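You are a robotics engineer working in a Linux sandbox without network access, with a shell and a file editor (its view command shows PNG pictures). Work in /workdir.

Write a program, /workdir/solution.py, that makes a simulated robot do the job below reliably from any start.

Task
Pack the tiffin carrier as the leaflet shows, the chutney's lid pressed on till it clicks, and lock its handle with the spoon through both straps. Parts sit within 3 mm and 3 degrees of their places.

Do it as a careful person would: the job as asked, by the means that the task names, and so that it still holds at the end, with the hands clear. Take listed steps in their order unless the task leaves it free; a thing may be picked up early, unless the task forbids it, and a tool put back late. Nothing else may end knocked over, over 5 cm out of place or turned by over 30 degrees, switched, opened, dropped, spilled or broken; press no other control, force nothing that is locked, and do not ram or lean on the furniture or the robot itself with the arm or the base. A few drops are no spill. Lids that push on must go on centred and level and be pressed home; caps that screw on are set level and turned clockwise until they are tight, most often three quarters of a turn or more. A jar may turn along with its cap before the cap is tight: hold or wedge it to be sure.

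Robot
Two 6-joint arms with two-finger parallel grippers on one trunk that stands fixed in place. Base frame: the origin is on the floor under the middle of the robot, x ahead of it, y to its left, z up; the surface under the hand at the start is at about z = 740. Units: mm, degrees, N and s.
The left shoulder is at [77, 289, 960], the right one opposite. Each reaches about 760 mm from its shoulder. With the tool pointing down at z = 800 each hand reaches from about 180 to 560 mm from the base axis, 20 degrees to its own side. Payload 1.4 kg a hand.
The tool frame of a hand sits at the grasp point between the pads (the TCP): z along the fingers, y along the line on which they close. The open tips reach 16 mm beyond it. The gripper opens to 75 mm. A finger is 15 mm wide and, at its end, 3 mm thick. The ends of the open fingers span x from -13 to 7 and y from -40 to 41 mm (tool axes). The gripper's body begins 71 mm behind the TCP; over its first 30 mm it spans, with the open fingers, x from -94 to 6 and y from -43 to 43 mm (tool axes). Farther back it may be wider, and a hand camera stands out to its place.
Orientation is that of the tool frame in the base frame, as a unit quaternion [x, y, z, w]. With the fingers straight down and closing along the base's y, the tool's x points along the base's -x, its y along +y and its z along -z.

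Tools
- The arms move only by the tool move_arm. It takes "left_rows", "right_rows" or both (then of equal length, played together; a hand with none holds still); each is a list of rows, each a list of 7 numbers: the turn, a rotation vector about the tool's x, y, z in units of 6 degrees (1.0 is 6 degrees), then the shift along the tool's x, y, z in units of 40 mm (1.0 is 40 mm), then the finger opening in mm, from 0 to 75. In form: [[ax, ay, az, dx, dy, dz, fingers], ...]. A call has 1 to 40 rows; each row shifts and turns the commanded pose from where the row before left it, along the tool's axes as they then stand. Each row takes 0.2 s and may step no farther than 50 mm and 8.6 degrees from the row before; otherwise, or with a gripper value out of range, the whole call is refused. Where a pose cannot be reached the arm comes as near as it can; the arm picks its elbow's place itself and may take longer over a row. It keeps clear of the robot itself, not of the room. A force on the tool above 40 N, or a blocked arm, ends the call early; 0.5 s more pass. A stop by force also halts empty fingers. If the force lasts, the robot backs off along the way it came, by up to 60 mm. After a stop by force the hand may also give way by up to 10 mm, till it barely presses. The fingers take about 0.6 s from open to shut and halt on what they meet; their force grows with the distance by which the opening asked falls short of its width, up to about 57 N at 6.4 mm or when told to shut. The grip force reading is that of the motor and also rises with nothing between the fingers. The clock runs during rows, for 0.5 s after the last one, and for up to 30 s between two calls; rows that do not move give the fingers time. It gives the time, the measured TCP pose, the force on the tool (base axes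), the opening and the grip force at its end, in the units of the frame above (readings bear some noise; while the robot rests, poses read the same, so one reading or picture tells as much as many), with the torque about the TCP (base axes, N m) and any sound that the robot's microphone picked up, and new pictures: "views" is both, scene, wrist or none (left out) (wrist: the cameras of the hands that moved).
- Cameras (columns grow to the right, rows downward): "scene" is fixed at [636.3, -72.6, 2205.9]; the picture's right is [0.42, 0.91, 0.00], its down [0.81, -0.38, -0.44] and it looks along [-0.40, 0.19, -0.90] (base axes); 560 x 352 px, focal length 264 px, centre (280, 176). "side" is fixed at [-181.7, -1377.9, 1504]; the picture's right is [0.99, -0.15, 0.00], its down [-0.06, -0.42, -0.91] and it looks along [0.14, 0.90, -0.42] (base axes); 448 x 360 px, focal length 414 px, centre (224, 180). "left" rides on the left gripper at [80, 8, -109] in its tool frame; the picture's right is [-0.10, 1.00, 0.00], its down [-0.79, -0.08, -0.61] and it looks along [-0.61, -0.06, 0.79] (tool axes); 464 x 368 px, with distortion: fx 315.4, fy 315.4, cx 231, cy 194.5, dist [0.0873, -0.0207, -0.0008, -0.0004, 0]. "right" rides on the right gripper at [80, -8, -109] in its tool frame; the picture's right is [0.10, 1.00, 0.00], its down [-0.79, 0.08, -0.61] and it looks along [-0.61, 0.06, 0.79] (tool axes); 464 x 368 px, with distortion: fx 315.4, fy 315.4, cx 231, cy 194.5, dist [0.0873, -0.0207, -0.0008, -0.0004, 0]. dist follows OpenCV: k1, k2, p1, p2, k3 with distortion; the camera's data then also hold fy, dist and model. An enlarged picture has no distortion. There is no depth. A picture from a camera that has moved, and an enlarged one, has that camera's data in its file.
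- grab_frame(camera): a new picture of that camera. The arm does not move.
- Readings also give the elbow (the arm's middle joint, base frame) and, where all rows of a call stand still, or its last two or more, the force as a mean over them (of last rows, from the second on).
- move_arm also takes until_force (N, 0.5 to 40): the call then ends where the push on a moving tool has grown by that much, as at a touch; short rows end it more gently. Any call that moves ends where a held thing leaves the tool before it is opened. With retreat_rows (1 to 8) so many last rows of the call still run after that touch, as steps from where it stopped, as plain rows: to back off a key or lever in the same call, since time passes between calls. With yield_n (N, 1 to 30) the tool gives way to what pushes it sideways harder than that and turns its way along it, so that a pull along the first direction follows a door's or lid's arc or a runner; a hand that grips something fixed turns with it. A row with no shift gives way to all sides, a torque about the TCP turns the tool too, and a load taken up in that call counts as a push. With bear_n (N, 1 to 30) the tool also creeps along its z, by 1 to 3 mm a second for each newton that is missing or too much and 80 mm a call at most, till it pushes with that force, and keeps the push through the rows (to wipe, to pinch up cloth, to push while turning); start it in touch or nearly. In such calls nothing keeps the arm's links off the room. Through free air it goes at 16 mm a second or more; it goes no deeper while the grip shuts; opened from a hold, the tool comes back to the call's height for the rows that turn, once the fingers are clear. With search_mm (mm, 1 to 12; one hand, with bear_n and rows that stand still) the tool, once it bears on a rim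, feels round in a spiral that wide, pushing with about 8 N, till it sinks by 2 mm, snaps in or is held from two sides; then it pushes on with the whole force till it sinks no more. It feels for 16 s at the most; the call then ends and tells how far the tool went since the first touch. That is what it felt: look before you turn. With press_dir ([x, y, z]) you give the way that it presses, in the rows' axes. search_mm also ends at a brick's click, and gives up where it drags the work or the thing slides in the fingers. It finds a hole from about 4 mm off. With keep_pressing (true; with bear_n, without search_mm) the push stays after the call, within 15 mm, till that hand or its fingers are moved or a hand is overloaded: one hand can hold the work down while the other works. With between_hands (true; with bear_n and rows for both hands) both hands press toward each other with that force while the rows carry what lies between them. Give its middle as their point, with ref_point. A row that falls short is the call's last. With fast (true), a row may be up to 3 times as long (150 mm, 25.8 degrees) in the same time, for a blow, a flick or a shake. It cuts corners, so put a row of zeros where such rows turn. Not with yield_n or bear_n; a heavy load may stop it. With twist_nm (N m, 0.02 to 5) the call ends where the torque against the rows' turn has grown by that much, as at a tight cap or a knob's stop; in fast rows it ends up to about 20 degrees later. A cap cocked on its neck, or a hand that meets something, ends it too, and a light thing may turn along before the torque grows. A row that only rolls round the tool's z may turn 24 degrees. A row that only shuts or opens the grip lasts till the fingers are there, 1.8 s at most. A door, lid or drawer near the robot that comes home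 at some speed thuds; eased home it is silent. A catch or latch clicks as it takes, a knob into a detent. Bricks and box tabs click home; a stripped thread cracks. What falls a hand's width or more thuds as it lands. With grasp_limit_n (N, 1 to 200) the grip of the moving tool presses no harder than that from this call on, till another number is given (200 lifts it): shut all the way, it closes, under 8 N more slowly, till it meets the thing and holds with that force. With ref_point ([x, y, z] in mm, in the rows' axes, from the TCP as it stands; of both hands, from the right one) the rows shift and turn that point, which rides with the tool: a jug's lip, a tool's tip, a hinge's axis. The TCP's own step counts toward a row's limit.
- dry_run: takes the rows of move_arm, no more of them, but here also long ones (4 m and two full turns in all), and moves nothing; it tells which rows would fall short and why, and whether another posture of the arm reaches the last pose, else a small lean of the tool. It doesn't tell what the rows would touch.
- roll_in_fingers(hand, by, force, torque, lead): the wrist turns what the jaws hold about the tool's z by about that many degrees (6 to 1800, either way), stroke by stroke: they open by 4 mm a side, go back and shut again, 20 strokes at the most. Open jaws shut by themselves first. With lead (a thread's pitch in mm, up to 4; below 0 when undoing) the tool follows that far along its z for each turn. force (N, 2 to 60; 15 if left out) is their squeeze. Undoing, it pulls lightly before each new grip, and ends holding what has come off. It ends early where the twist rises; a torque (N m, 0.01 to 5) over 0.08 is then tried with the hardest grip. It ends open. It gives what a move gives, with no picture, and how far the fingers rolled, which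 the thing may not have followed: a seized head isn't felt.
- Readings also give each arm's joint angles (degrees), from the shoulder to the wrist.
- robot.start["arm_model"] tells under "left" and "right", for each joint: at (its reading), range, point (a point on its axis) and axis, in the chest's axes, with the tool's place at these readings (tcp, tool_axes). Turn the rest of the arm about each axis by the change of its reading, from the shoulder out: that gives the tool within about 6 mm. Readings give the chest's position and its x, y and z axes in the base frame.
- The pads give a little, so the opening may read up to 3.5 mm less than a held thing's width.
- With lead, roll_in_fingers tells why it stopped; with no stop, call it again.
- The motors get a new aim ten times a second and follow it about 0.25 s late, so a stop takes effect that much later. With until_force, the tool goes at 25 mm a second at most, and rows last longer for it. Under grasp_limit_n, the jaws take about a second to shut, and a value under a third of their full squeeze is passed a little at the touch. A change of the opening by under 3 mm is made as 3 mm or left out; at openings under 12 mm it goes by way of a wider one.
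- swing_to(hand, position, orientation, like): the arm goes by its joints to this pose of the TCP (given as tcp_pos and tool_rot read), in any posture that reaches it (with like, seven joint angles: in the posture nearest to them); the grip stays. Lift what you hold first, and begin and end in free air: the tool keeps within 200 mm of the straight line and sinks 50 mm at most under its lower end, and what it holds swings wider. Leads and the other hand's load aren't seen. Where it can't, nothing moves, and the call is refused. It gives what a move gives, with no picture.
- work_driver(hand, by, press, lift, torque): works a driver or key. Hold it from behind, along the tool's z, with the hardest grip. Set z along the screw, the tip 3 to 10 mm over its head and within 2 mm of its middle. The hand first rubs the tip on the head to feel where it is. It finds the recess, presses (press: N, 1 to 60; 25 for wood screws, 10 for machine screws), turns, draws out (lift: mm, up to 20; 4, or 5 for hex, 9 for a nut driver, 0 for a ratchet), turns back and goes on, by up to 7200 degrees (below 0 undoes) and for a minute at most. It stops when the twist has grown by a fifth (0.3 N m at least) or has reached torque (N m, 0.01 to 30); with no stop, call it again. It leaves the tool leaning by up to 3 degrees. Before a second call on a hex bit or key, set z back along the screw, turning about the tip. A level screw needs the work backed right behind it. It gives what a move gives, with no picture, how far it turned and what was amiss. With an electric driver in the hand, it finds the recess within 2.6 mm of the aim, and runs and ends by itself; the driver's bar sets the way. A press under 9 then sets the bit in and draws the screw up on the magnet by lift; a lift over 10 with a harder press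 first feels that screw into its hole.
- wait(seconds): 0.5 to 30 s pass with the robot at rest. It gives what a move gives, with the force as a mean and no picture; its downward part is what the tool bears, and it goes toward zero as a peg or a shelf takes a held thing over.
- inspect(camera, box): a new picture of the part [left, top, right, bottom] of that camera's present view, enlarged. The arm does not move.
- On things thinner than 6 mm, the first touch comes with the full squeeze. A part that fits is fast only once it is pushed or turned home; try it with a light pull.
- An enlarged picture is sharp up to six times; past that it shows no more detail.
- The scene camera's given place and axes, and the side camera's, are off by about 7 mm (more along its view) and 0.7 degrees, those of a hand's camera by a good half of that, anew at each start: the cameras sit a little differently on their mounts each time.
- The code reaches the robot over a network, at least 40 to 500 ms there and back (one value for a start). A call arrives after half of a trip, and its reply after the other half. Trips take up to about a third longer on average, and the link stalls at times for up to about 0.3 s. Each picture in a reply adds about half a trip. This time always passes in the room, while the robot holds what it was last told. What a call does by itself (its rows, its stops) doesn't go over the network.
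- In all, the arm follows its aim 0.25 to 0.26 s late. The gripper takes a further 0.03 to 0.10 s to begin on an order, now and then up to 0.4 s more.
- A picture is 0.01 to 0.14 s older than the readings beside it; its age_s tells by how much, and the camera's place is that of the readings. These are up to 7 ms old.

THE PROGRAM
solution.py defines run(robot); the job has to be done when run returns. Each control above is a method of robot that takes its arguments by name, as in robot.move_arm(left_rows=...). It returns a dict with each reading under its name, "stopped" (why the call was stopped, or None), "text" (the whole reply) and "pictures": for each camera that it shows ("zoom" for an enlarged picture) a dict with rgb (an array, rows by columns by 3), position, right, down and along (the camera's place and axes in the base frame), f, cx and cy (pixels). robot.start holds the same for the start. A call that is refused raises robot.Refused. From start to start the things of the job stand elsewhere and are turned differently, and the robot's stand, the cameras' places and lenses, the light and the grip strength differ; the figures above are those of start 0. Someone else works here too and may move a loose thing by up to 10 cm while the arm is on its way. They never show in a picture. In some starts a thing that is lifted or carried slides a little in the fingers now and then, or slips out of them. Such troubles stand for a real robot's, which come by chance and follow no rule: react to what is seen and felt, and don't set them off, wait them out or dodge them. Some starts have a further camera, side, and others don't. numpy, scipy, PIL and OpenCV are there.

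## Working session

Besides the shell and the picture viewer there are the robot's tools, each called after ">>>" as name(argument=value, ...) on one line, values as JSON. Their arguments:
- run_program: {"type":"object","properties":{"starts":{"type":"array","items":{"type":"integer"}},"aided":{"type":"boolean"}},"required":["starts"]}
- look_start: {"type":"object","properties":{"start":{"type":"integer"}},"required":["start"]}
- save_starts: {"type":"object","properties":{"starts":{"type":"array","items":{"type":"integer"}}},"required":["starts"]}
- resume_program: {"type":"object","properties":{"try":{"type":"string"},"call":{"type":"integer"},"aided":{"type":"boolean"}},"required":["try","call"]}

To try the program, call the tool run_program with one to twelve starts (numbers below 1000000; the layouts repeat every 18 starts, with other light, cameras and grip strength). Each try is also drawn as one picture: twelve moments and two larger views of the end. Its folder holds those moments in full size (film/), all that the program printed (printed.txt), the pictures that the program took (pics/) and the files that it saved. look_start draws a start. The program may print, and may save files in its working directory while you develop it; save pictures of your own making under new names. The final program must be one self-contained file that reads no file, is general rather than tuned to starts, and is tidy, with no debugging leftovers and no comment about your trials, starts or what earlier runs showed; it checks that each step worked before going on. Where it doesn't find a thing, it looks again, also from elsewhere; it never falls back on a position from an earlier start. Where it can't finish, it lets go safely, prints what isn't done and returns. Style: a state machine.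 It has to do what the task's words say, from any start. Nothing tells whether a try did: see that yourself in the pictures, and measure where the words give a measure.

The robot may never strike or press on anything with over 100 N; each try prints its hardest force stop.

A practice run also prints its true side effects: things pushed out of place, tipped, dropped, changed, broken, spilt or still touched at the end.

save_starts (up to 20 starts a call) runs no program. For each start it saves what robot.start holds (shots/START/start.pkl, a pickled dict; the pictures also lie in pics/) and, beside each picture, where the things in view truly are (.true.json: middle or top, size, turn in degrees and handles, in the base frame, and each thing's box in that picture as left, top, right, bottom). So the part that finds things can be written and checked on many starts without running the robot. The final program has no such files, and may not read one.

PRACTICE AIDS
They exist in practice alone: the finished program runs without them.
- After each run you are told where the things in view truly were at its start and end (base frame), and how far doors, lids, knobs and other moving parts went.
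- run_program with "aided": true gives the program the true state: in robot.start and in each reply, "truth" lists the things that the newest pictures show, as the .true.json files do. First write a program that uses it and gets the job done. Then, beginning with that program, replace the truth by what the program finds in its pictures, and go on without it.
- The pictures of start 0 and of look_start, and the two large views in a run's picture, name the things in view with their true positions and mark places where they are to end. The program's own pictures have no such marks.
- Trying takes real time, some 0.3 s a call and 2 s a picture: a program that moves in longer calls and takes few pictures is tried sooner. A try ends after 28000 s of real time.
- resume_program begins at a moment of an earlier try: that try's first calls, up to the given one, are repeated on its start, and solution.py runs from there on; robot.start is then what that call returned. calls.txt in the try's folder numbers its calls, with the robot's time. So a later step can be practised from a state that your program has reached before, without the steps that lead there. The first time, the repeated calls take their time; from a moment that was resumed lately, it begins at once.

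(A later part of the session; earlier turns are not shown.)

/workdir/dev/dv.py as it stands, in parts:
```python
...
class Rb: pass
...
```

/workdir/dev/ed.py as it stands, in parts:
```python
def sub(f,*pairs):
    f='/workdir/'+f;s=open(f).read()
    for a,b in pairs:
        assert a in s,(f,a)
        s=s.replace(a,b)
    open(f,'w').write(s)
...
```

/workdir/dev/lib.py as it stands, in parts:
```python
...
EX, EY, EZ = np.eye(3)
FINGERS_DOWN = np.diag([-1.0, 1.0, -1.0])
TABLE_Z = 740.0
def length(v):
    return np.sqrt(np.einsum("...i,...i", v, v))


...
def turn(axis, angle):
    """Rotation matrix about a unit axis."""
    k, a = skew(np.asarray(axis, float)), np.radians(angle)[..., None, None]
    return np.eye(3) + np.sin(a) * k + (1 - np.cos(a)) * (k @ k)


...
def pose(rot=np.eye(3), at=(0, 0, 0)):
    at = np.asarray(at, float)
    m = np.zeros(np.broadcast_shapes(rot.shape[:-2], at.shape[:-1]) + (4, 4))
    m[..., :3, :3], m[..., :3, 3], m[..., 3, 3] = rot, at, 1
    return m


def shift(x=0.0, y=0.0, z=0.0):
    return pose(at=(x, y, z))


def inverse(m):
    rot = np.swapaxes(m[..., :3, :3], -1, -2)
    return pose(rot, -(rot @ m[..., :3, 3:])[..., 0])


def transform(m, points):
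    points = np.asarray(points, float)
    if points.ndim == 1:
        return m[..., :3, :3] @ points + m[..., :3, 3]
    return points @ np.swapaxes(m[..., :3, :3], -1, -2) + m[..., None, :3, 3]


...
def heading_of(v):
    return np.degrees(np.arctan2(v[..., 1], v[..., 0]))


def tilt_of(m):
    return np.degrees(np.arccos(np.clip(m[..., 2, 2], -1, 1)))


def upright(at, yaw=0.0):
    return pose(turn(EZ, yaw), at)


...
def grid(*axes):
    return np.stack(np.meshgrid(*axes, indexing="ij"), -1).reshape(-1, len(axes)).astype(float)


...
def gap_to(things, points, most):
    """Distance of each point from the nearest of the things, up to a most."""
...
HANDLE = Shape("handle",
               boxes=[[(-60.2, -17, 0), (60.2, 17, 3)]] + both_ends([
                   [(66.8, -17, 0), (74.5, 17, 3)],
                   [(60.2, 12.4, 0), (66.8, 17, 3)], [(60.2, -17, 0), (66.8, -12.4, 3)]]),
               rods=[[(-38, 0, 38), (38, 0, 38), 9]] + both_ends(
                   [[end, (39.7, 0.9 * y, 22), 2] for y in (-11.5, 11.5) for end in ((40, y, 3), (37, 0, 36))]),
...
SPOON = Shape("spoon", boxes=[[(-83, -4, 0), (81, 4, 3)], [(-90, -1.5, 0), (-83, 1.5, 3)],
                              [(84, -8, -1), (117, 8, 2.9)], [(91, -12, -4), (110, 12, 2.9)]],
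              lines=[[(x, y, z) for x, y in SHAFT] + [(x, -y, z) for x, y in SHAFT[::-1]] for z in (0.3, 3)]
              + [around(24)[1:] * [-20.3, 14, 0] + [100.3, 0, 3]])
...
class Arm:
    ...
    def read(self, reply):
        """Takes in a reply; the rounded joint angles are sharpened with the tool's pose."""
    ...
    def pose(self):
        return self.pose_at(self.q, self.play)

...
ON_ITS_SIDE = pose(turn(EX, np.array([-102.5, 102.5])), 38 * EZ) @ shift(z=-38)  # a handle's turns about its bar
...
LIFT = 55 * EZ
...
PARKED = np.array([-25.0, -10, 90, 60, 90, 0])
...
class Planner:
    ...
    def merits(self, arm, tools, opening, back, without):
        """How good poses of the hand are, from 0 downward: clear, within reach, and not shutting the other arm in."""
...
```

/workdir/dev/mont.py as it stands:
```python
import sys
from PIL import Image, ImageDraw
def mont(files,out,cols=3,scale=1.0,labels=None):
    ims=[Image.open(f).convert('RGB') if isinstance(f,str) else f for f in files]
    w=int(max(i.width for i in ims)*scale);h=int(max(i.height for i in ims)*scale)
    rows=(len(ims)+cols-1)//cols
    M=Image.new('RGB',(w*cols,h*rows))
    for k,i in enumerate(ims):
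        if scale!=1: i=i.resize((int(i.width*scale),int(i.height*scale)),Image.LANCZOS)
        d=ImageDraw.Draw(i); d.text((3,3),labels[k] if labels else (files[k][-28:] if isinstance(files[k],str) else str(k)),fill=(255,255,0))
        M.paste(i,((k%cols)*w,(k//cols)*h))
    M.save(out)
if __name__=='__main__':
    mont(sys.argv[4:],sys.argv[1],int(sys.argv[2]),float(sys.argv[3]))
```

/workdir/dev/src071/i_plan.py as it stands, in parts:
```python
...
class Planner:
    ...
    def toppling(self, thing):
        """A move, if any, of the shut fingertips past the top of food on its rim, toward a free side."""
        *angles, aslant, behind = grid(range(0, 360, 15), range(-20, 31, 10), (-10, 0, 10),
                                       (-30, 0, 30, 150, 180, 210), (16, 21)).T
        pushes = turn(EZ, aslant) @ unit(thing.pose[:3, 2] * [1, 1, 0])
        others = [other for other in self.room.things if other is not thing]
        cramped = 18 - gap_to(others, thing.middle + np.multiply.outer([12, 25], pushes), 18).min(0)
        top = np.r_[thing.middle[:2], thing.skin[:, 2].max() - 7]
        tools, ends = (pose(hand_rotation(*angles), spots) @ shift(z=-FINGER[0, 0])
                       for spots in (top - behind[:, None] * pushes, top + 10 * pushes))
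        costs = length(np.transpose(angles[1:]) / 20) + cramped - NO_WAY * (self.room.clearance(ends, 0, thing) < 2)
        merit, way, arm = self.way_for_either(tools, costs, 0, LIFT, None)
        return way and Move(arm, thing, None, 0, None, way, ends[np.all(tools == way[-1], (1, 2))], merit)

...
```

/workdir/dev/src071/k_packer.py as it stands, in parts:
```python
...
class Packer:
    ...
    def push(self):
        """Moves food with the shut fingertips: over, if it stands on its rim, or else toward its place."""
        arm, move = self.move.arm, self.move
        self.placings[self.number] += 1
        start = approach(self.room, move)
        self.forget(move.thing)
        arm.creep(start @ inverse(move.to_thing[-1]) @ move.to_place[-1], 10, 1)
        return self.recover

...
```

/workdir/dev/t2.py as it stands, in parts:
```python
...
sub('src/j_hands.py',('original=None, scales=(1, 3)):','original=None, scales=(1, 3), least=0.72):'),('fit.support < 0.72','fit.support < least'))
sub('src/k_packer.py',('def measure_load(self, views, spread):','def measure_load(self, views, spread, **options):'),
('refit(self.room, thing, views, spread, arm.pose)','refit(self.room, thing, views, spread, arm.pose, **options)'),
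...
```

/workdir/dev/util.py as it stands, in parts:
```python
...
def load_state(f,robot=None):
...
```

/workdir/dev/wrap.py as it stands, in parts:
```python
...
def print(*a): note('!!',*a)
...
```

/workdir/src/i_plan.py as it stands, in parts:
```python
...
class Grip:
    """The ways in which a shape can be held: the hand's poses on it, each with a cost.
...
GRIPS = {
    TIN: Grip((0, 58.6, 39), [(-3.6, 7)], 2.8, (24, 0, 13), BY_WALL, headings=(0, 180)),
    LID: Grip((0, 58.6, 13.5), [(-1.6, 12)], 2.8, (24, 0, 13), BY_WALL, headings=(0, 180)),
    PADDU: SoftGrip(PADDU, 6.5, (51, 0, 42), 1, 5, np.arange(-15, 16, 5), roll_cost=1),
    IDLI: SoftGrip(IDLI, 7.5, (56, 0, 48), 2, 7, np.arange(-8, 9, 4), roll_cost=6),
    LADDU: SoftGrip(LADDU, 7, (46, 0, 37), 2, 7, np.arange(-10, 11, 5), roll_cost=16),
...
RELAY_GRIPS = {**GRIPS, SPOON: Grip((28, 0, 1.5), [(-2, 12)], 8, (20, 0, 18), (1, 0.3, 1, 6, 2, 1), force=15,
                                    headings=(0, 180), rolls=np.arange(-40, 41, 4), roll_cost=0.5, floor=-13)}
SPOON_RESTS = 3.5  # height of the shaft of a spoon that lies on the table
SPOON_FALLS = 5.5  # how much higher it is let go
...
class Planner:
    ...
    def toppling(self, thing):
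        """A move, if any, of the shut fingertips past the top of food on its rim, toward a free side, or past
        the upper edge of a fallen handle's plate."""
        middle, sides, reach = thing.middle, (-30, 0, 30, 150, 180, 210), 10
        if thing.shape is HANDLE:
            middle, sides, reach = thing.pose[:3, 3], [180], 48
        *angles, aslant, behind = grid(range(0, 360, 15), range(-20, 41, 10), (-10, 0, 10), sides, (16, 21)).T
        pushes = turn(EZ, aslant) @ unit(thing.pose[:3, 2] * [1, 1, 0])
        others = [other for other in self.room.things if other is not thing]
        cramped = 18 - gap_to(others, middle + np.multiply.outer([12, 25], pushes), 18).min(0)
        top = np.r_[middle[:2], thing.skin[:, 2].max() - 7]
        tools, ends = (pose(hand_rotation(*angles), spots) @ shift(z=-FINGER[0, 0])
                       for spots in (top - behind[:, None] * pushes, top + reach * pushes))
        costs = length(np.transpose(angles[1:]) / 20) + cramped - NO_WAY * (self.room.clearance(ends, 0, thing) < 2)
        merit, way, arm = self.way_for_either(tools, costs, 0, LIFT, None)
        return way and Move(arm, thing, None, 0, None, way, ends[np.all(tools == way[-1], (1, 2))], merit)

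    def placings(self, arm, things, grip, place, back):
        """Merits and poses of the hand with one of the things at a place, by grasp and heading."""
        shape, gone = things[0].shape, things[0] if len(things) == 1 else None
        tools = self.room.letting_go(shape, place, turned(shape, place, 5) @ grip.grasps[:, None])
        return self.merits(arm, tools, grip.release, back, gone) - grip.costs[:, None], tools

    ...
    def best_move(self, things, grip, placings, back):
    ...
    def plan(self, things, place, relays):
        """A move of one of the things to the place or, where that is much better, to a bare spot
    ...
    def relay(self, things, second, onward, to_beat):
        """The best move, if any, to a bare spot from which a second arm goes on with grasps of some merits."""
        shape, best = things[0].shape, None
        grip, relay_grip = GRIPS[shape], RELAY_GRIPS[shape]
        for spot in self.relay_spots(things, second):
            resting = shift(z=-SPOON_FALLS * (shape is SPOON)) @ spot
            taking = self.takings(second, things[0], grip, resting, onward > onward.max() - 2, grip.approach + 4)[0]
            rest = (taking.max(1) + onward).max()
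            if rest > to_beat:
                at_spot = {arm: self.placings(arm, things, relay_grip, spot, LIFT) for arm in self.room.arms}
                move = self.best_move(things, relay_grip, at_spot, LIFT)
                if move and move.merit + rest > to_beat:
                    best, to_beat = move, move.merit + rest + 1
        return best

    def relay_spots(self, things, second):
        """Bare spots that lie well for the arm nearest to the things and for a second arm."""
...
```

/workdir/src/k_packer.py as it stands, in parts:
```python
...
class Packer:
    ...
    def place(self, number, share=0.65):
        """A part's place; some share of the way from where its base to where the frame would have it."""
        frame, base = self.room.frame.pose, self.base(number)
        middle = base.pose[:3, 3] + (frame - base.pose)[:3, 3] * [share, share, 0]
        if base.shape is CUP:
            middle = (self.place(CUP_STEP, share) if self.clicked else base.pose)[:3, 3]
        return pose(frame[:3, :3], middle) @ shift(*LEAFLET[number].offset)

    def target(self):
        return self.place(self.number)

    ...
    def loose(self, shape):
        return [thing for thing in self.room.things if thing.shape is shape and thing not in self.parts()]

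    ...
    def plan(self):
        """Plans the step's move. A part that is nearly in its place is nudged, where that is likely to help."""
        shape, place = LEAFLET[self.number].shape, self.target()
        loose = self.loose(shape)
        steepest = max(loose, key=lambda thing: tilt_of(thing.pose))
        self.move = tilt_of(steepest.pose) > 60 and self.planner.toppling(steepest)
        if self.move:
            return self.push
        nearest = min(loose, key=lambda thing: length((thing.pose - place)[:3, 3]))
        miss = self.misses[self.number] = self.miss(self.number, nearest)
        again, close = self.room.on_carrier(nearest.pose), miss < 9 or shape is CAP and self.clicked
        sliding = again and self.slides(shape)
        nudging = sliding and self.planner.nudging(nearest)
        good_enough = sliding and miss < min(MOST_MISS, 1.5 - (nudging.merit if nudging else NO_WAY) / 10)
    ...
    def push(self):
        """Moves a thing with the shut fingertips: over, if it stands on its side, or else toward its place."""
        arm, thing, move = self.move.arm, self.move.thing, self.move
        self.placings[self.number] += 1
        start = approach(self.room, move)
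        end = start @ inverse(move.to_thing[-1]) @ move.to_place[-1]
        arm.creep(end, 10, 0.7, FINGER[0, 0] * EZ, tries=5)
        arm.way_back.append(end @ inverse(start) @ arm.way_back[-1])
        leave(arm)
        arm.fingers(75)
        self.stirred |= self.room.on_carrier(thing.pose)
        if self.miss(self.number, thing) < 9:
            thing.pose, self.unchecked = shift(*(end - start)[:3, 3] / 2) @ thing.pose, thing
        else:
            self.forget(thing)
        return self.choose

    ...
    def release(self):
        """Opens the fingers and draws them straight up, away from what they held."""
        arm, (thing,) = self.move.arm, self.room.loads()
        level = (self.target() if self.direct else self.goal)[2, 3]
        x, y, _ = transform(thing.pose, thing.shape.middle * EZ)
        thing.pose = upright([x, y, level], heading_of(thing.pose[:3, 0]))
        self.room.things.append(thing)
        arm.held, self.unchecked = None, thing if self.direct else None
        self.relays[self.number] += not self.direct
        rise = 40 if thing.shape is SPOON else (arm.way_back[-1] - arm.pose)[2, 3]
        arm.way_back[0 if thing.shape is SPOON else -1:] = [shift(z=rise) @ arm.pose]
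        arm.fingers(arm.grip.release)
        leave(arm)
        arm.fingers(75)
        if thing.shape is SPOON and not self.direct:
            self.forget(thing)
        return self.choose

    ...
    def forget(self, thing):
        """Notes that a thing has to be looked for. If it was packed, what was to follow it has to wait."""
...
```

```bash
cd /workdir; cat src/h_room.py; diff dev/src071/i_plan.py src/i_plan.py | grep -A25 -i 'toppling' | head -60
```

```text
# ----------------------------------------------------------------------------------------------
# The room: clearances, routes and viewpoints
# ----------------------------------------------------------------------------------------------

LIFT = 55 * EZ
FROM_ABOVE, FROM_BESIDE = 0.8, 0.4   # sines of the angles at which a camera looks down
PARKED = np.array([-25.0, -10, 90, 60, 90, 0])
UNSURVEYED = Shape("unsurveyed space", boxes=[[(150, -900, 900), (900, 900, 915)], [(650, -900, 900), (660, 900, 1030)],
                                              [(300, 660, 900), (900, 900, 990)]])
NEIGHBOURS = Shape("things beside the job", boxes=[[(330, 5, 0), (1200, 900, 100)], [(330, 80, 0), (1200, 900, 250)]])
ROOM_FOR_HAND = Shape("hand", boxes=[[(-105, -70, -170), (120, 70, -45)], [(-70, -60, -45), (20, 60, 25)]])


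class Room:
    """What is known to stand on the table, and how the arms get past it."""

    def __init__(self, arms):
        self.arms, self.things, self.frame, self.bare = arms, [], None, None
        self.fixtures = [STAND, Thing(UNSURVEYED, np.eye(4))]
        self.floor, self.left_edge = UNSURVEYED.boxes[0][1, 2], 0.0
        self.rng = np.random.default_rng(0)
        arms[0].twin, arms[1].twin = arms[::-1]

    def add(self, things):
        """Notes things of the job. Others are taken to stand beyond the leftmost of them."""
        self.things += things
        self.left_edge = max(self.left_edge, *(thing.skin[:, 1].max() for thing in things))
        self.fixtures[2:] = [Thing(NEIGHBOURS, shift(0, self.left_edge, TABLE_Z))]

    @contextmanager
    def keeping_above(self, height):
        """Within this, the hands reckon with unknown things of some height."""
        self.floor += height
        try:
            yield
        finally:
            self.floor -= height

    def on_carrier(self, at):
        return length((at - self.frame.pose)[:2, 3]) < 60

    def shift_carrier(self, change):
        for thing in [thing for thing in self.things if self.on_carrier(thing.pose)]:
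            thing.pose = change @ thing.pose

    def way_off(self, shape, at):
        """The straight move that frees a thing from where it sits."""
        if not self.on_carrier(at):
            return LIFT
        if shape is SPOON:
            return (180 - (at - self.frame.pose)[:3, 3] @ at[:3, 0]) * at[:3, 0]
        if shape in (TIN, LID, HANDLE):
            return (self.frame.pose[2, 3] + FRAME.top + 12 - at[2, 3]) * EZ
        return 35 * EZ if shape is CAP else LIFT

    def letting_go(self, shape, place, tools):
        """Where a hand opens that has a thing at its place in these poses. Fingers have no room beside food
        that is all the way down in a tin, so they open with their tips just above where its middle will be."""
        falls = transform(place, shape.middle)[2] + 6 - transform(tools, FINGER[0, 0] * EZ)[..., 2:]
        return pose(at=np.maximum(falls, 2) * EZ) @ tools if shape.soft and self.on_carrier(place) else tools

    def loads(self):
        """The things in the hands, where they now are."""
        for arm in self.arms:
            if arm.held:
                arm.held.pose = arm.pose @ arm.grasp
        return [arm.held for arm in self.arms if arm.held]

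    def body_of(self, arm, hand=ROOM_FOR_HAND):
        """An arm as things that are in the other one's way."""
        joints = arm.chain.frames(arm.q)[1]
        links = Shape("arm", rods=[[a, b, 55] for a, b in itertools.pairwise(joints[:4])],
                      balls=[[p, (70, 70, 70)] for p in joints[2:5]])
        held = [Thing(arm.held.shape, arm.pose @ arm.grasp)] if arm.held else []
        return [Thing(links, np.eye(4)), Thing(hand, arm.pose), *held]

    def screening(self, arm):
        """The parts of the robot that may be in the way of an arm's camera."""
        return [STAND, *self.body_of(arm.twin, Hand(arm.twin.width))[:2]]

    def clearance(self, tools, opening, without=None, held=None, most=12):
        """How far the hand at these poses, with a thing held in its frame, stays from the things."""
        things = [thing for thing in self.things if thing is not without]
        skin = np.vstack([np.zeros((0, 3))] + [thing.skin for thing in things])
        gaps = gap_to(things, transform(tools, finger_corners(opening)[:, :3].reshape(-1, 3)), most).min(1)
        for first in range(0, len(tools), 100):
            local = transform(inverse(tools[first:first + 100]), skin)
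            i, j = np.nonzero(np.all(np.abs(local - [8, 0, -92]) < np.add([102, 64, 108], most), axis=-1))
            np.minimum.at(gaps, first + i, Hand(opening).distance(local[i, j]))
            if held and things:
                gaps[first:first + 100] = np.minimum(gaps[first:first + 100], gap_to([held], local, most).min(1))
        return gaps

    def off_walls(self, tools, opening, without):
        """Whether the fingertips at these poses neither meet a tin's wall nor have it between them."""
        tins = [thing for thing in self.things if thing.shape is TIN and thing is not without]
        span = grid(FINGER[0, 1:3], np.linspace(-1, 1, 20) * (opening / 2 + FINGER[0, 4]), FINGER[0, :1])
        return gap_to(tins, transform(tools, span), 1).min(1) > 0.7

    def elbow_room(self, arm, q, opening, held=None, most=40):
        """How far the arm in these postures stays from the fixtures, the other arm and its own shoulder,
        and how far its forearm stays from the things."""
        tools, joints, _ = arm.chain.frames(arm.link_angles(q))
        load = [transform(held.pose, held.shape.skin[::3])] if held else []
        points = transform(tools, np.vstack([hand_points(opening), *load]))
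        motor = 1.6 * joints[:, 4:5] - 0.6 * transform(tools, [WRIST])
        forearm = np.concatenate([np.linspace(joints[:, 2], joints[:, 3], 7, axis=1), motor], 1)
        own = np.concatenate([joints[:, :1] - 20 * EZ, np.linspace(joints[:, 1], joints[:, 2], 7, axis=1)], 1)
        around_it = self.fixtures + self.body_of(arm.twin)
        return np.min([gap_to(around_it, points, most).min(1),
                       gap_to(around_it + self.things, forearm, most + 42).min(1) - 42,
                       length(points[:, :, None] - own[:, None]).min((1, 2)) - 45], axis=0)

    def leeway(self, arm, q, most=40):
        """How far the arm in these postures, as it now is, stays from everything."""
        opening, tools = max(arm.width, arm.opening), arm.pose_at(q)
        held = arm.held and Thing(arm.held.shape, arm.grasp)
        points = np.vstack([hand_points(opening), *([transform(held.pose, held.shape.skin)] if held else [])])
        return np.min([self.elbow_room(arm, q, opening, held, most), self.clearance(tools, opening, None, held, most),
                       transform(tools, points)[..., 2].min(1) - self.floor], axis=0)

    def postures(self, arm, count):
        """Random postures with the hand over the table."""
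        q = self.rng.uniform([-45, -50, 45, -75, 25, -105], [95, 70, 160, 80, 155, 105], (count, 6))
        tools = arm.chain.forward(q)
        x, y, z = tools[:, :3, 3].T
        return q[(x > 190) & (np.abs(y) < 620) & (z > 955) & (z < 1200) & (tools[:, 2, 2] < 0.3)]

    def risks(self, arm, q):
        """Weights of postures, so that things are carried low and well inside the table's edges."""
        spots = arm.chain.forward(q)[:, :3, 3]
        return 1 + bool(arm.held) * (edge_risk(spots) + np.maximum(0, spots[:, 2] - 800) / 100)

    def route(self, arm, goal):
        """The shortest way to a posture that keeps well clear of everything, of some random ones and of
        those that begin back along the arm's trail."""
        ends = np.array([arm.q, goal])
        raised = [[q] + [r for r in arm.joints_for(pose(at=np.outer([50, 110], EZ)) @ arm.pose_at(q))
                         if arm.margin(r) > 0] + [q - [0, 12, 0, 0, 0, 0]] for q in ends]
        routes = [[a, b] for a in raised[0] for b in raised[1]]
        for a, b in routes * 14:
            via = (a + b) / 2 + self.rng.normal(size=6) * self.rng.uniform(0, 1) * [25, 20, 20, 15, 10, 20]
            via[1] -= self.rng.uniform(0, 25)
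            if arm.margin(via) > 0:
                routes.append([a, via, b])
        routes += [[*arm.trail[:count + 1], b] for count in range(len(arm.trail)) for b in raised[1]]
        vias, brimful = self.postures(arm, 1200), arm.held and arm.held.shape is CUP
        if brimful:
            cups = arm.pose_at(vias) @ arm.grasp
            vias = arm.joints_for(upright(cups[:, :3, 3], heading_of(cups[:, :3, 0])) @ inverse(arm.grasp))
        routes += [[via] for via in vias[arm.margin(vias) > 0]]
        at_ends = self.leeway(arm, ends) - 1.5
        paths = [joint_path([ends[0], *vias, goal], np.clip(at_ends.min() / 6, 0.8, 2.5)) for vias in routes]
        lengths = [length(np.diff(path, axis=0) * [1, 1, 0.7, 0.4, 0.4, 0.2]) @ self.risks(arm, path[1:])
                   for path in paths]
        for wanted, most_tilt in ((30, 14), (16, 25)):
            for i in np.argsort(lengths):
                tools = arm.pose_at(paths[i])
                if brimful and tilt_of(tools @ arm.grasp).max() > most_tilt:
                    continue
                gone = np.abs(paths[i][:, None] - ends).max(-1)
                needed = np.minimum(wanted, (at_ends + 0.5 * gone).min(1))
                if all(np.all(self.leeway(arm, paths[i][k::4]) >= needed[k::4]) for k in range(4)):
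                    return [q for q in routes[i] if np.abs(q - ends).max(1).min() > 0] + [goal]
        raise Setback("no free way for the %s arm" % arm.side)

    def travel(self, arm, goal):
        if np.abs(goal - arm.q).max() > 1:
            route = self.route(arm, goal)
            arm.trail = [*route[-2::-1], arm.q, *arm.trail][:10]
            arm.swing(*route, step=3 if arm.held else 5)

    def park(self):
        for arm in self.arms:
            if not arm.held:
                self.travel(arm, PARKED)

    def viewpoint(self, arm, points, eyes, steepness):
        """A posture, and its worth, from which the camera sees points well and not as from other eyes."""
        middle, count = points.mean(0), 4000
        nearest = np.clip(3.4 * length(points - middle).max(), 200, 360)
        ways = unit(self.rng.normal(size=(count, 3)) + 1.6 * steepness * EZ)
        ranges = nearest + self.rng.exponential(70, count)
        sideways = unit(np.cross(ways, self.rng.normal(size=(count, 3))))
        rots = np.stack([sideways, np.cross(sideways, ways), -ways], -1) @ turn(EX, -15)
        cameras = pose(rots, middle + ranges[:, None] * ways)
        q = arm.joints_for(cameras @ inverse(arm.mount), rounds=3)
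        worth = -ranges / 400 - 3 * (ways[:, 2] - steepness) ** 2 - np.abs(q - arm.q).max(1) / 400
        for eye in eyes:
            worth -= 1.5 * np.clip(ways @ unit(eye - middle), 0, 1) ** 4
        index = np.flatnonzero(arm.margin(q) > 3)
        index = index[np.argsort(-worth[index])[:400]]
        index = index[self.leeway(arm, q[index]) > 25][:40] if len(index) else index
        if not len(index):
            return None, -np.inf
        hiding, some = self.things + self.loads() + self.screening(arm), thinned(points, 40)
        seen = [in_sight(hiding, some, camera[:3, 3]) & in_picture(camera, some) for camera in cameras[index]]
        worth = worth[index] + 3 * np.mean(seen, axis=1)
        return q[index[worth.argmax()]], worth.max()

    def sighting(self, arm, tool, points):
        """A posture with the hand close to a pose, and turned like it, whose camera sees some points."""
        steps = np.arange(-140, 141, 28)
        offsets = grid(steps, steps, [0, 35, 70, 120])
        tools, points = pose(at=offsets) @ tool, thinned(points, 40)
        local, eye = transform(inverse(tools), points), arm.mount[:3, 3]
        x, y, z = np.moveaxis(transform(inverse(arm.mount), local), -1, 0)
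        seen = (np.abs(x) < 0.68 * z) & (y > -0.56 * z) & (y < 0.3 * z)
        for reach in range(80, 150, 4):
            seen[seen] = Hand(arm.width).distance(eye + reach * unit(local[seen] - eye)) > 2
        if arm.held:
            seen[seen] = in_sight([Thing(arm.held.shape, arm.grasp)], local[seen], eye)
        worth = np.minimum(seen.mean(1), 0.85) - length(offsets) / 450
        q = arm.joints_for(tools)
        index = np.flatnonzero(arm.margin(q) > 1)
        index = index[np.argsort(-worth[index])[:120]]
        index = index[self.leeway(arm, q[index]) > 14]
        if not len(index):
            raise Setback("the %s hand cannot get a view there" % arm.side)
        return q[index[0]]

    def look(self, arm, points):
        view = arm.look_at(points)
        view.screening = self.screening(arm)
        return view

    def views_of(self, points, *steepnesses):
        """Pictures of some points from different sides, taken by whichever hands are empty."""
        views, eyes = [], []
        for _ in range(len(steepnesses) + 3):
            steepness = steepnesses[len(views)]
            options = [(*self.viewpoint(arm, points, eyes, steepness), arm) for arm in self.arms if not arm.held]
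            q, _, arm = max(options, key=lambda option: option[1])
            if q is not None:
                eyes.append(transform(arm.pose_at(q), arm.mount[:3, 3]))
                with suppress(Setback):
                    self.travel(arm, q)
                    views.append(self.look(arm, points))
            if len(views) == len(steepnesses):
                return views
        raise Setback("no hand can get a view")

    def tour(self, with_leaflet):
        """Pictures of the whole table."""
        views = []
        for arm in self.arms:
            self.park()
            for q in [] if arm.held else self.survey_postures(arm, with_leaflet):
                with suppress(Setback):
                    self.travel(arm, q)
                    views.append(arm.look())
        self.park()
        return views

    def survey_postures(self, arm, with_leaflet):
        """Postures from which the camera sees the arm's side of the table a few times over, and
        others, as unlike as can be, from which it sees the print of the leaflet behind the things."""
        q = self.postures(arm, 16000)
        q = q[self.leeway(arm, q) > 35]
        cameras = arm.pose_at(q) @ arm.mount
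        table = grid(np.arange(170, 790, 40), arm.sign * np.arange(-80, 680, 40), [TABLE_Z])
        ways = table - cameras[:, None, :3, 3]
        worth = in_picture(cameras, table) * unit(ways)[..., 2] ** 2 / np.maximum(length(ways), 330) ** 2
        worth /= worth.max(0) + 1e-12
        chosen, seen = [], np.zeros(len(table))
        for _ in range(13):
            chosen.append(np.argmax(np.sqrt(worth) @ (seen + 0.15) ** -2))
            seen += worth[chosen[-1]]
        backdrop = grid([800], np.arange(-150, 351, 50), [820, 880, 940])
        facing = np.flatnonzero(in_picture(cameras, backdrop).mean(1) > 0.6)
        for _ in range(12 * with_leaflet):
            unlike = length(((q[facing, None] - q[chosen[12:]]) / q[facing].std(0))).min(1)
            chosen.append(facing[unlike.argmax()])
        tour = [arm.q]
        while chosen:
            tour.append(q[chosen.pop(np.abs(q[chosen] - tour[-1]).max(1).argmin())])
        return tour[1:]


def edge_risk(spots):
    """Grows toward the table's near edges, over which a thing could roll."""
    return np.maximum(0, np.maximum(290 - spots[:, 0], -230 - spots[:, 1])) / 25


def in_picture(cameras, points):
    """Whether hand cameras at these poses show the points beyond their open fingers."""
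    x, y, z = np.moveaxis(transform(inverse(cameras), points), -1, 0)
    return (y > -0.56 * z) & (np.abs(x) < 0.67 * z) & ((y < -0.15 * z) | (np.abs(x) < 0.22 * z) & (y < 0.3 * z))
```

```bash
cd /workdir; cp -r src dev/src083; cat > dev/ed1.py <<'EOF'
from ed import sub
sub('src/i_plan.py',
('''        """A move, if any, of the shut fingertips past the top of food on its rim, toward a free side, or past
        the upper edge of a fallen handle's plate."""
        middle, sides, reach = thing.middle, (-30, 0, 30, 150, 180, 210), 10
        if thing.shape is HANDLE:
            middle, sides, reach = thing.pose[:3, 3], [180], 48
''','''        """A move, if any, of the shut fingertips past the top of food on its rim, toward a free side."""
        middle, sides = thing.middle, (-30, 0, 30, 150, 180, 210)
'''),
('top + reach * pushes','top + 10 * pushes'),
('''SPOON_RESTS = 3.5 ''','''# A handle that has fallen over is set down on its plate's edge, from where it tips upright.
RIGHTING_GRIP = Grip((0, 0, 38), [(-2.5, 10)], 18, (34, 8, 44), (1, 0.3, 1, 3, 1, 0.4),
                     rolls=(-105, -95, -85, 85, 95, 105), roll_cost=0.05, floor=-np.inf)
ON_EDGE = pose(turn(EX, -25), [0, 17, 0]) @ shift(0, -17)
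SPOON_RESTS = 3.5 '''),
('''        grip, relay_grip = GRIPS[shape], RELAY_GRIPS[shape]
''','''        grip, fallen = GRIPS[shape], shape is HANDLE and tilt_of(things[0].pose) > 60
        relay_grip, lean = (RIGHTING_GRIP, ON_EDGE) if fallen else (RELAY_GRIPS[shape], np.eye(4))
'''),
('self.placings(arm, things, relay_grip, spot, LIFT)','self.placings(arm, things, relay_grip, spot @ lean, LIFT)'))
sub('src/k_packer.py',
('self.move = tilt_of(steepest.pose) > 60 and','self.move = shape.soft and tilt_of(steepest.pose) > 60 and'),
('''"""Moves a thing with the shut fingertips: over, if it stands on its side, or else toward its place."""''',
 '''"""Moves food with the shut fingertips: over, if it stands on its rim, or else toward its place."""'''),
('''        """Opens the fingers and draws them straight up, away from what they held."""''',
 '''        """Opens the fingers and draws them up, away from what they held; first back, if one is under it."""'''),
('''        arm.way_back[0 if thing.shape is SPOON else -1:] = [shift(z=rise) @ arm.pose]
''','''        arm.way_back[0 if thing.shape is SPOON else -1:] = [shift(z=rise) @ arm.pose]
        if arm.grip is RIGHTING_GRIP:
            arm.way_back.append(arm.pose @ shift(z=-40))
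'''),
('''        if thing.shape is SPOON and not self.direct:
            self.forget(thing)''','''        if thing.shape in (SPOON, HANDLE) and not self.direct:
            self.forget(thing)'''))
EOF
python3 - <<'EOF'
import sys;sys.path.insert(0,'/workdir/dev');exec(open('/workdir/dev/ed1.py').read())
EOF
cat > dev/x_knock.py <<'EOF'
def knock_plan(p,k=0):
    h,=p.loose(HANDLE);g=Grip((0,0,38),[(-4,8)],18,(40,8,50),GRIPS[HANDLE].slack,rolls=np.arange(-40,41,10),roll_cost=.1)
    lean=pose(turn(EX,-65),[0,17,2])@shift(0,-17);moves=[]
    for spot in p.planner.relay_spots([h],p.arms[0]):
        m=p.planner.best_move([h],g,{a:p.planner.placings(a,[h],g,spot@lean,LIFT) for a in p.arms},LIFT)
        if m and gap_to([t for t in p.room.things if t is not h],transform(spot,grid(range(-75,76,10),[30,50,65],[8])),20).min()>10: moves.append(m)
        if len(moves)>k: break
    return moves[-1] if moves else None
EOF
cat > dev/t83.py <<'EOF'
from dv import *
exec(open('/workdir/dev/x_knock.py').read())
def hpr(T):
    h,r,p=Rotation.from_matrix(T[:3,:3]@FINGERS_DOWN).as_euler('ZXY',degrees=True);return '%d,%d,%d'%(round(h),round(-p),round(r))
for d in sorted(glob.glob('/workdir/runs/082_*')):
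    f=sorted(glob.glob(d+'/state*_choose.pkl'))[0]
    p,n=load_state(f,Rb())
    for a in p.arms: a.q=PARKED.copy()
    m=knock_plan(p);print(d[-8:],p.loose(HANDLE)[0].middle,m and (m.arm.side,round(m.merit,1),m.to_place[-1][:3,3]))
    if not m: continue
    h=m.thing;at=m.to_place[-1]@inverse(m.grasp);bar=transform(at,38*EZ)
    h.pose=min(upright([*bar[:2],TABLE_Z-29],heading_of(at[:3,0]))@ON_ITS_SIDE,key=lambda a:length((a-at)[:3,3]))
    p.number=15;t=time.time();m,direct=p.planner.plan([h],p.target(),0)
    print('   ',direct,m and (m.arm.side,round(m.merit,1),hpr(m.to_thing[-1]),hpr(m.to_place[-1]),m.to_place[-1][:3,3]),round(time.time()-t))
EOF
export OMP_NUM_THREADS=1 OPENBLAS_NUM_THREADS=1; python3 dev/build.py -; time python3 dev/t83.py
```

```text
start153 [562.57 219.33 762.93] ('left', np.float64(-6.5), array([546.14, 296.7 , 777.93]))
    False ('left', np.float64(-16.0), '60,20,-7', '0,20,70', array([604.23, 349.63, 784.55])) 2
start172 [578.88 342.76 762.25] None
start173 [729.94 247.27 762.04] None
start174 [666.89  36.3  762.28] None
start175 [634.86 389.63 763.49] ('left', np.float64(-0.8), array([545.13, 303.18, 776.48]))
    True None 2
start176 [604.19  92.3  762.37] ('left', np.float64(-1.8), array([441.97, 380.24, 781.57]))
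    False ('left', np.float64(-27.0), '90,15,-7', '0,15,70', array([445.  , 349.18, 784.71])) 1
start177 [530.22 318.89 763.  ] ('left', np.float64(-0.5), array([220.48, 678.13, 778.5 ]))
    False ('left', np.float64(-25.7), '30,15,-7', '0,15,70', array([445.  , 469.18, 784.71])) 1
start178 [637.2   89.43 762.04] None
start180 [555.73 205.09 762.65] ('left', np.float64(-0.3), array([489.94, 189.28, 778.55]))
    True None 2
start181 [646.97 371.79 764.01] ('left', np.float64(-0.4), array([584.77, 341.97, 777.4 ]))
    True None 1
real	0m29.841s
user	0m29.012s
sys	0m0.728s
```

```bash
cd /workdir; cat > dev/t84.py <<'EOF'
from dv import *
import re
def hpr(T):
    h,r,p=Rotation.from_matrix(T[:3,:3]@FINGERS_DOWN).as_euler('ZXY',degrees=True);return '%d,%d,%d'%(round(h),round(-p),round(r))
rng=np.random.default_rng(1)
for d in sorted(glob.glob('/workdir/runs/067_*')+glob.glob('/workdir/runs/063_*'))[::2]:
    l=[x for x in open(d+'/trace.txt') if 'MOVE 15' in x] if os.path.exists(d+'/trace.txt') else []
    if not l: continue
    f=glob.glob(d+'/state%04d_plan.pkl'%int(l[0].split()[0]))
    if not f: continue
    p,n=load_state(f[0],Rb());h,=p.loose(HANDLE);print(d[-8:],l[0].strip());h0=h.pose[:3,3].copy()
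    for k in range(3):
        while 1:
            s=rng.uniform(0,1);xy=(h0*s+(1-s)*p.room.frame.pose[:3,3])[:2]+rng.normal(size=2)*50
            h.pose=upright([*xy,TABLE_Z-29],rng.uniform(0,360))@ON_ITS_SIDE[0]
            if gap_to([t for t in p.room.things if t is not h],h.skin,30).min()>25: break
        m,direct=p.planner.plan([h],p.target(),0)
        if m: a=[p.planner.merits(m.arm,T[None],o,LIFT,h)[0] for T,o in((m.to_thing[-1],38),(m.to_place[-1],44))]
        print('   ',xy.round(),m and '%s %.1f (%.1f %.1f) %s %s'%(m.arm.side,m.merit,*a,hpr(m.to_thing[-1]),hpr(m.to_place[-1])))
EOF
export OMP_NUM_THREADS=1 OPENBLAS_NUM_THREADS=1; time python3 dev/t84.py
```

```text
start125 949 == MOVE 15 handle l 78,25,0 -93,25,0 m-0.4
    [543. 284.] left -2.8 (-1.0 -0.7) -18,10,-7 0,10,70
    [493. 172.] None
    [522. 282.] left -6.1 (-2.0 -3.0) 14,20,8 -30,20,-70
start127 911 == MOVE 15 handle l -108,-10,20 -94,-10,20 m-0.7
    [470. 144.] None
    [564. 369.] left -3.7 (-1.6 -0.9) -7,15,-7 0,15,70
    [534. 364.] left -2.1 (-0.4 -0.6) 100,5,-7 0,5,70
start131 973 == MOVE 15 handle l -107,20,20 -77,20,20 m-0.4
    [474.  60.] None
    [649. 115.] None
    [431.  39.] None
start133 879 == MOVE 15 handle l 95,10,-10 10,10,-10 m-0.2
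    [522. 349.] left -2.2 (-0.5 -0.6) -58,5,-7 0,5,70
    [598. 361.] left -14.0 (-11.5 -1.4) 69,20,-8 30,20,70
    [527. 385.] left -2.9 (-1.0 -0.6) -52,5,-8 0,5,70
start135 1328 == MOVE 15 handle l -91,25,20 -92,25,20 m-0.5
    [573. 272.] None
    [486. 197.] left -2.1 (-0.4 -0.6) 58,5,8 -30,5,-70
    [601. 176.] left -4.8 (-2.2 -1.3) -45,20,8 -30,20,-70
start149 916 == MOVE 15 handle l -106,20,20 -76,20,20 m-0.4
    [557.  81.] None
    [515. 120.] left -4.5 (-0.5 -2.6) 28,-5,-7 120,-5,70
    [578.  27.] None
start161 900 == MOVE 15 handle l 77,25,0 -94,25,0 m-0.4
    [525. 347.] None
    [511. 361.] left -1.8 (-0.1 -0.5) 83,0,-8 0,0,70
    [563. 271.] left -4.6 (-2.0 -1.5) 45,20,8 -30,20,-70
start163 933 == MOVE 15 handle l -108,-10,20 -94,-10,20 m-0.7
    [558. 248.] left -3.9 (-1.5 -1.3) -38,15,8 -30,15,-70
    [661. 458.] None
    [484. 168.] left -4.1 (-1.5 -1.5) -43,15,8 -30,15,-70
start165 1367 == MOVE 15 handle l -85,10,30 -104,10,30 m-0.6
    [647. 133.] None
    [512. 117.] left -2.8 (-1.0 -0.7) 10,10,-7 0,10,70
    [605. -74.] None
start167 937 == MOVE 15 handle l -106,20,20 -76,20,20 m-0.4
    [612. 160.] None
    [519. 119.] left -3.6 (-1.5 -0.9) 11,15,7 -30,15,-70
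    [493.  77.] left -4.5 (-2.0 -1.3) -81,20,8 -30,20,-70
start169 993 == MOVE 15 handle l 95,10,-10 12,10,-10 m-0.2
    [535. 283.] None
    [560. 308.] left -7.9 (-2.2 -4.4) 48,0,-7 0,0,70
    [432. 523.] None
real	2m21.572s
user	2m15.126s
sys	0m6.335s
```

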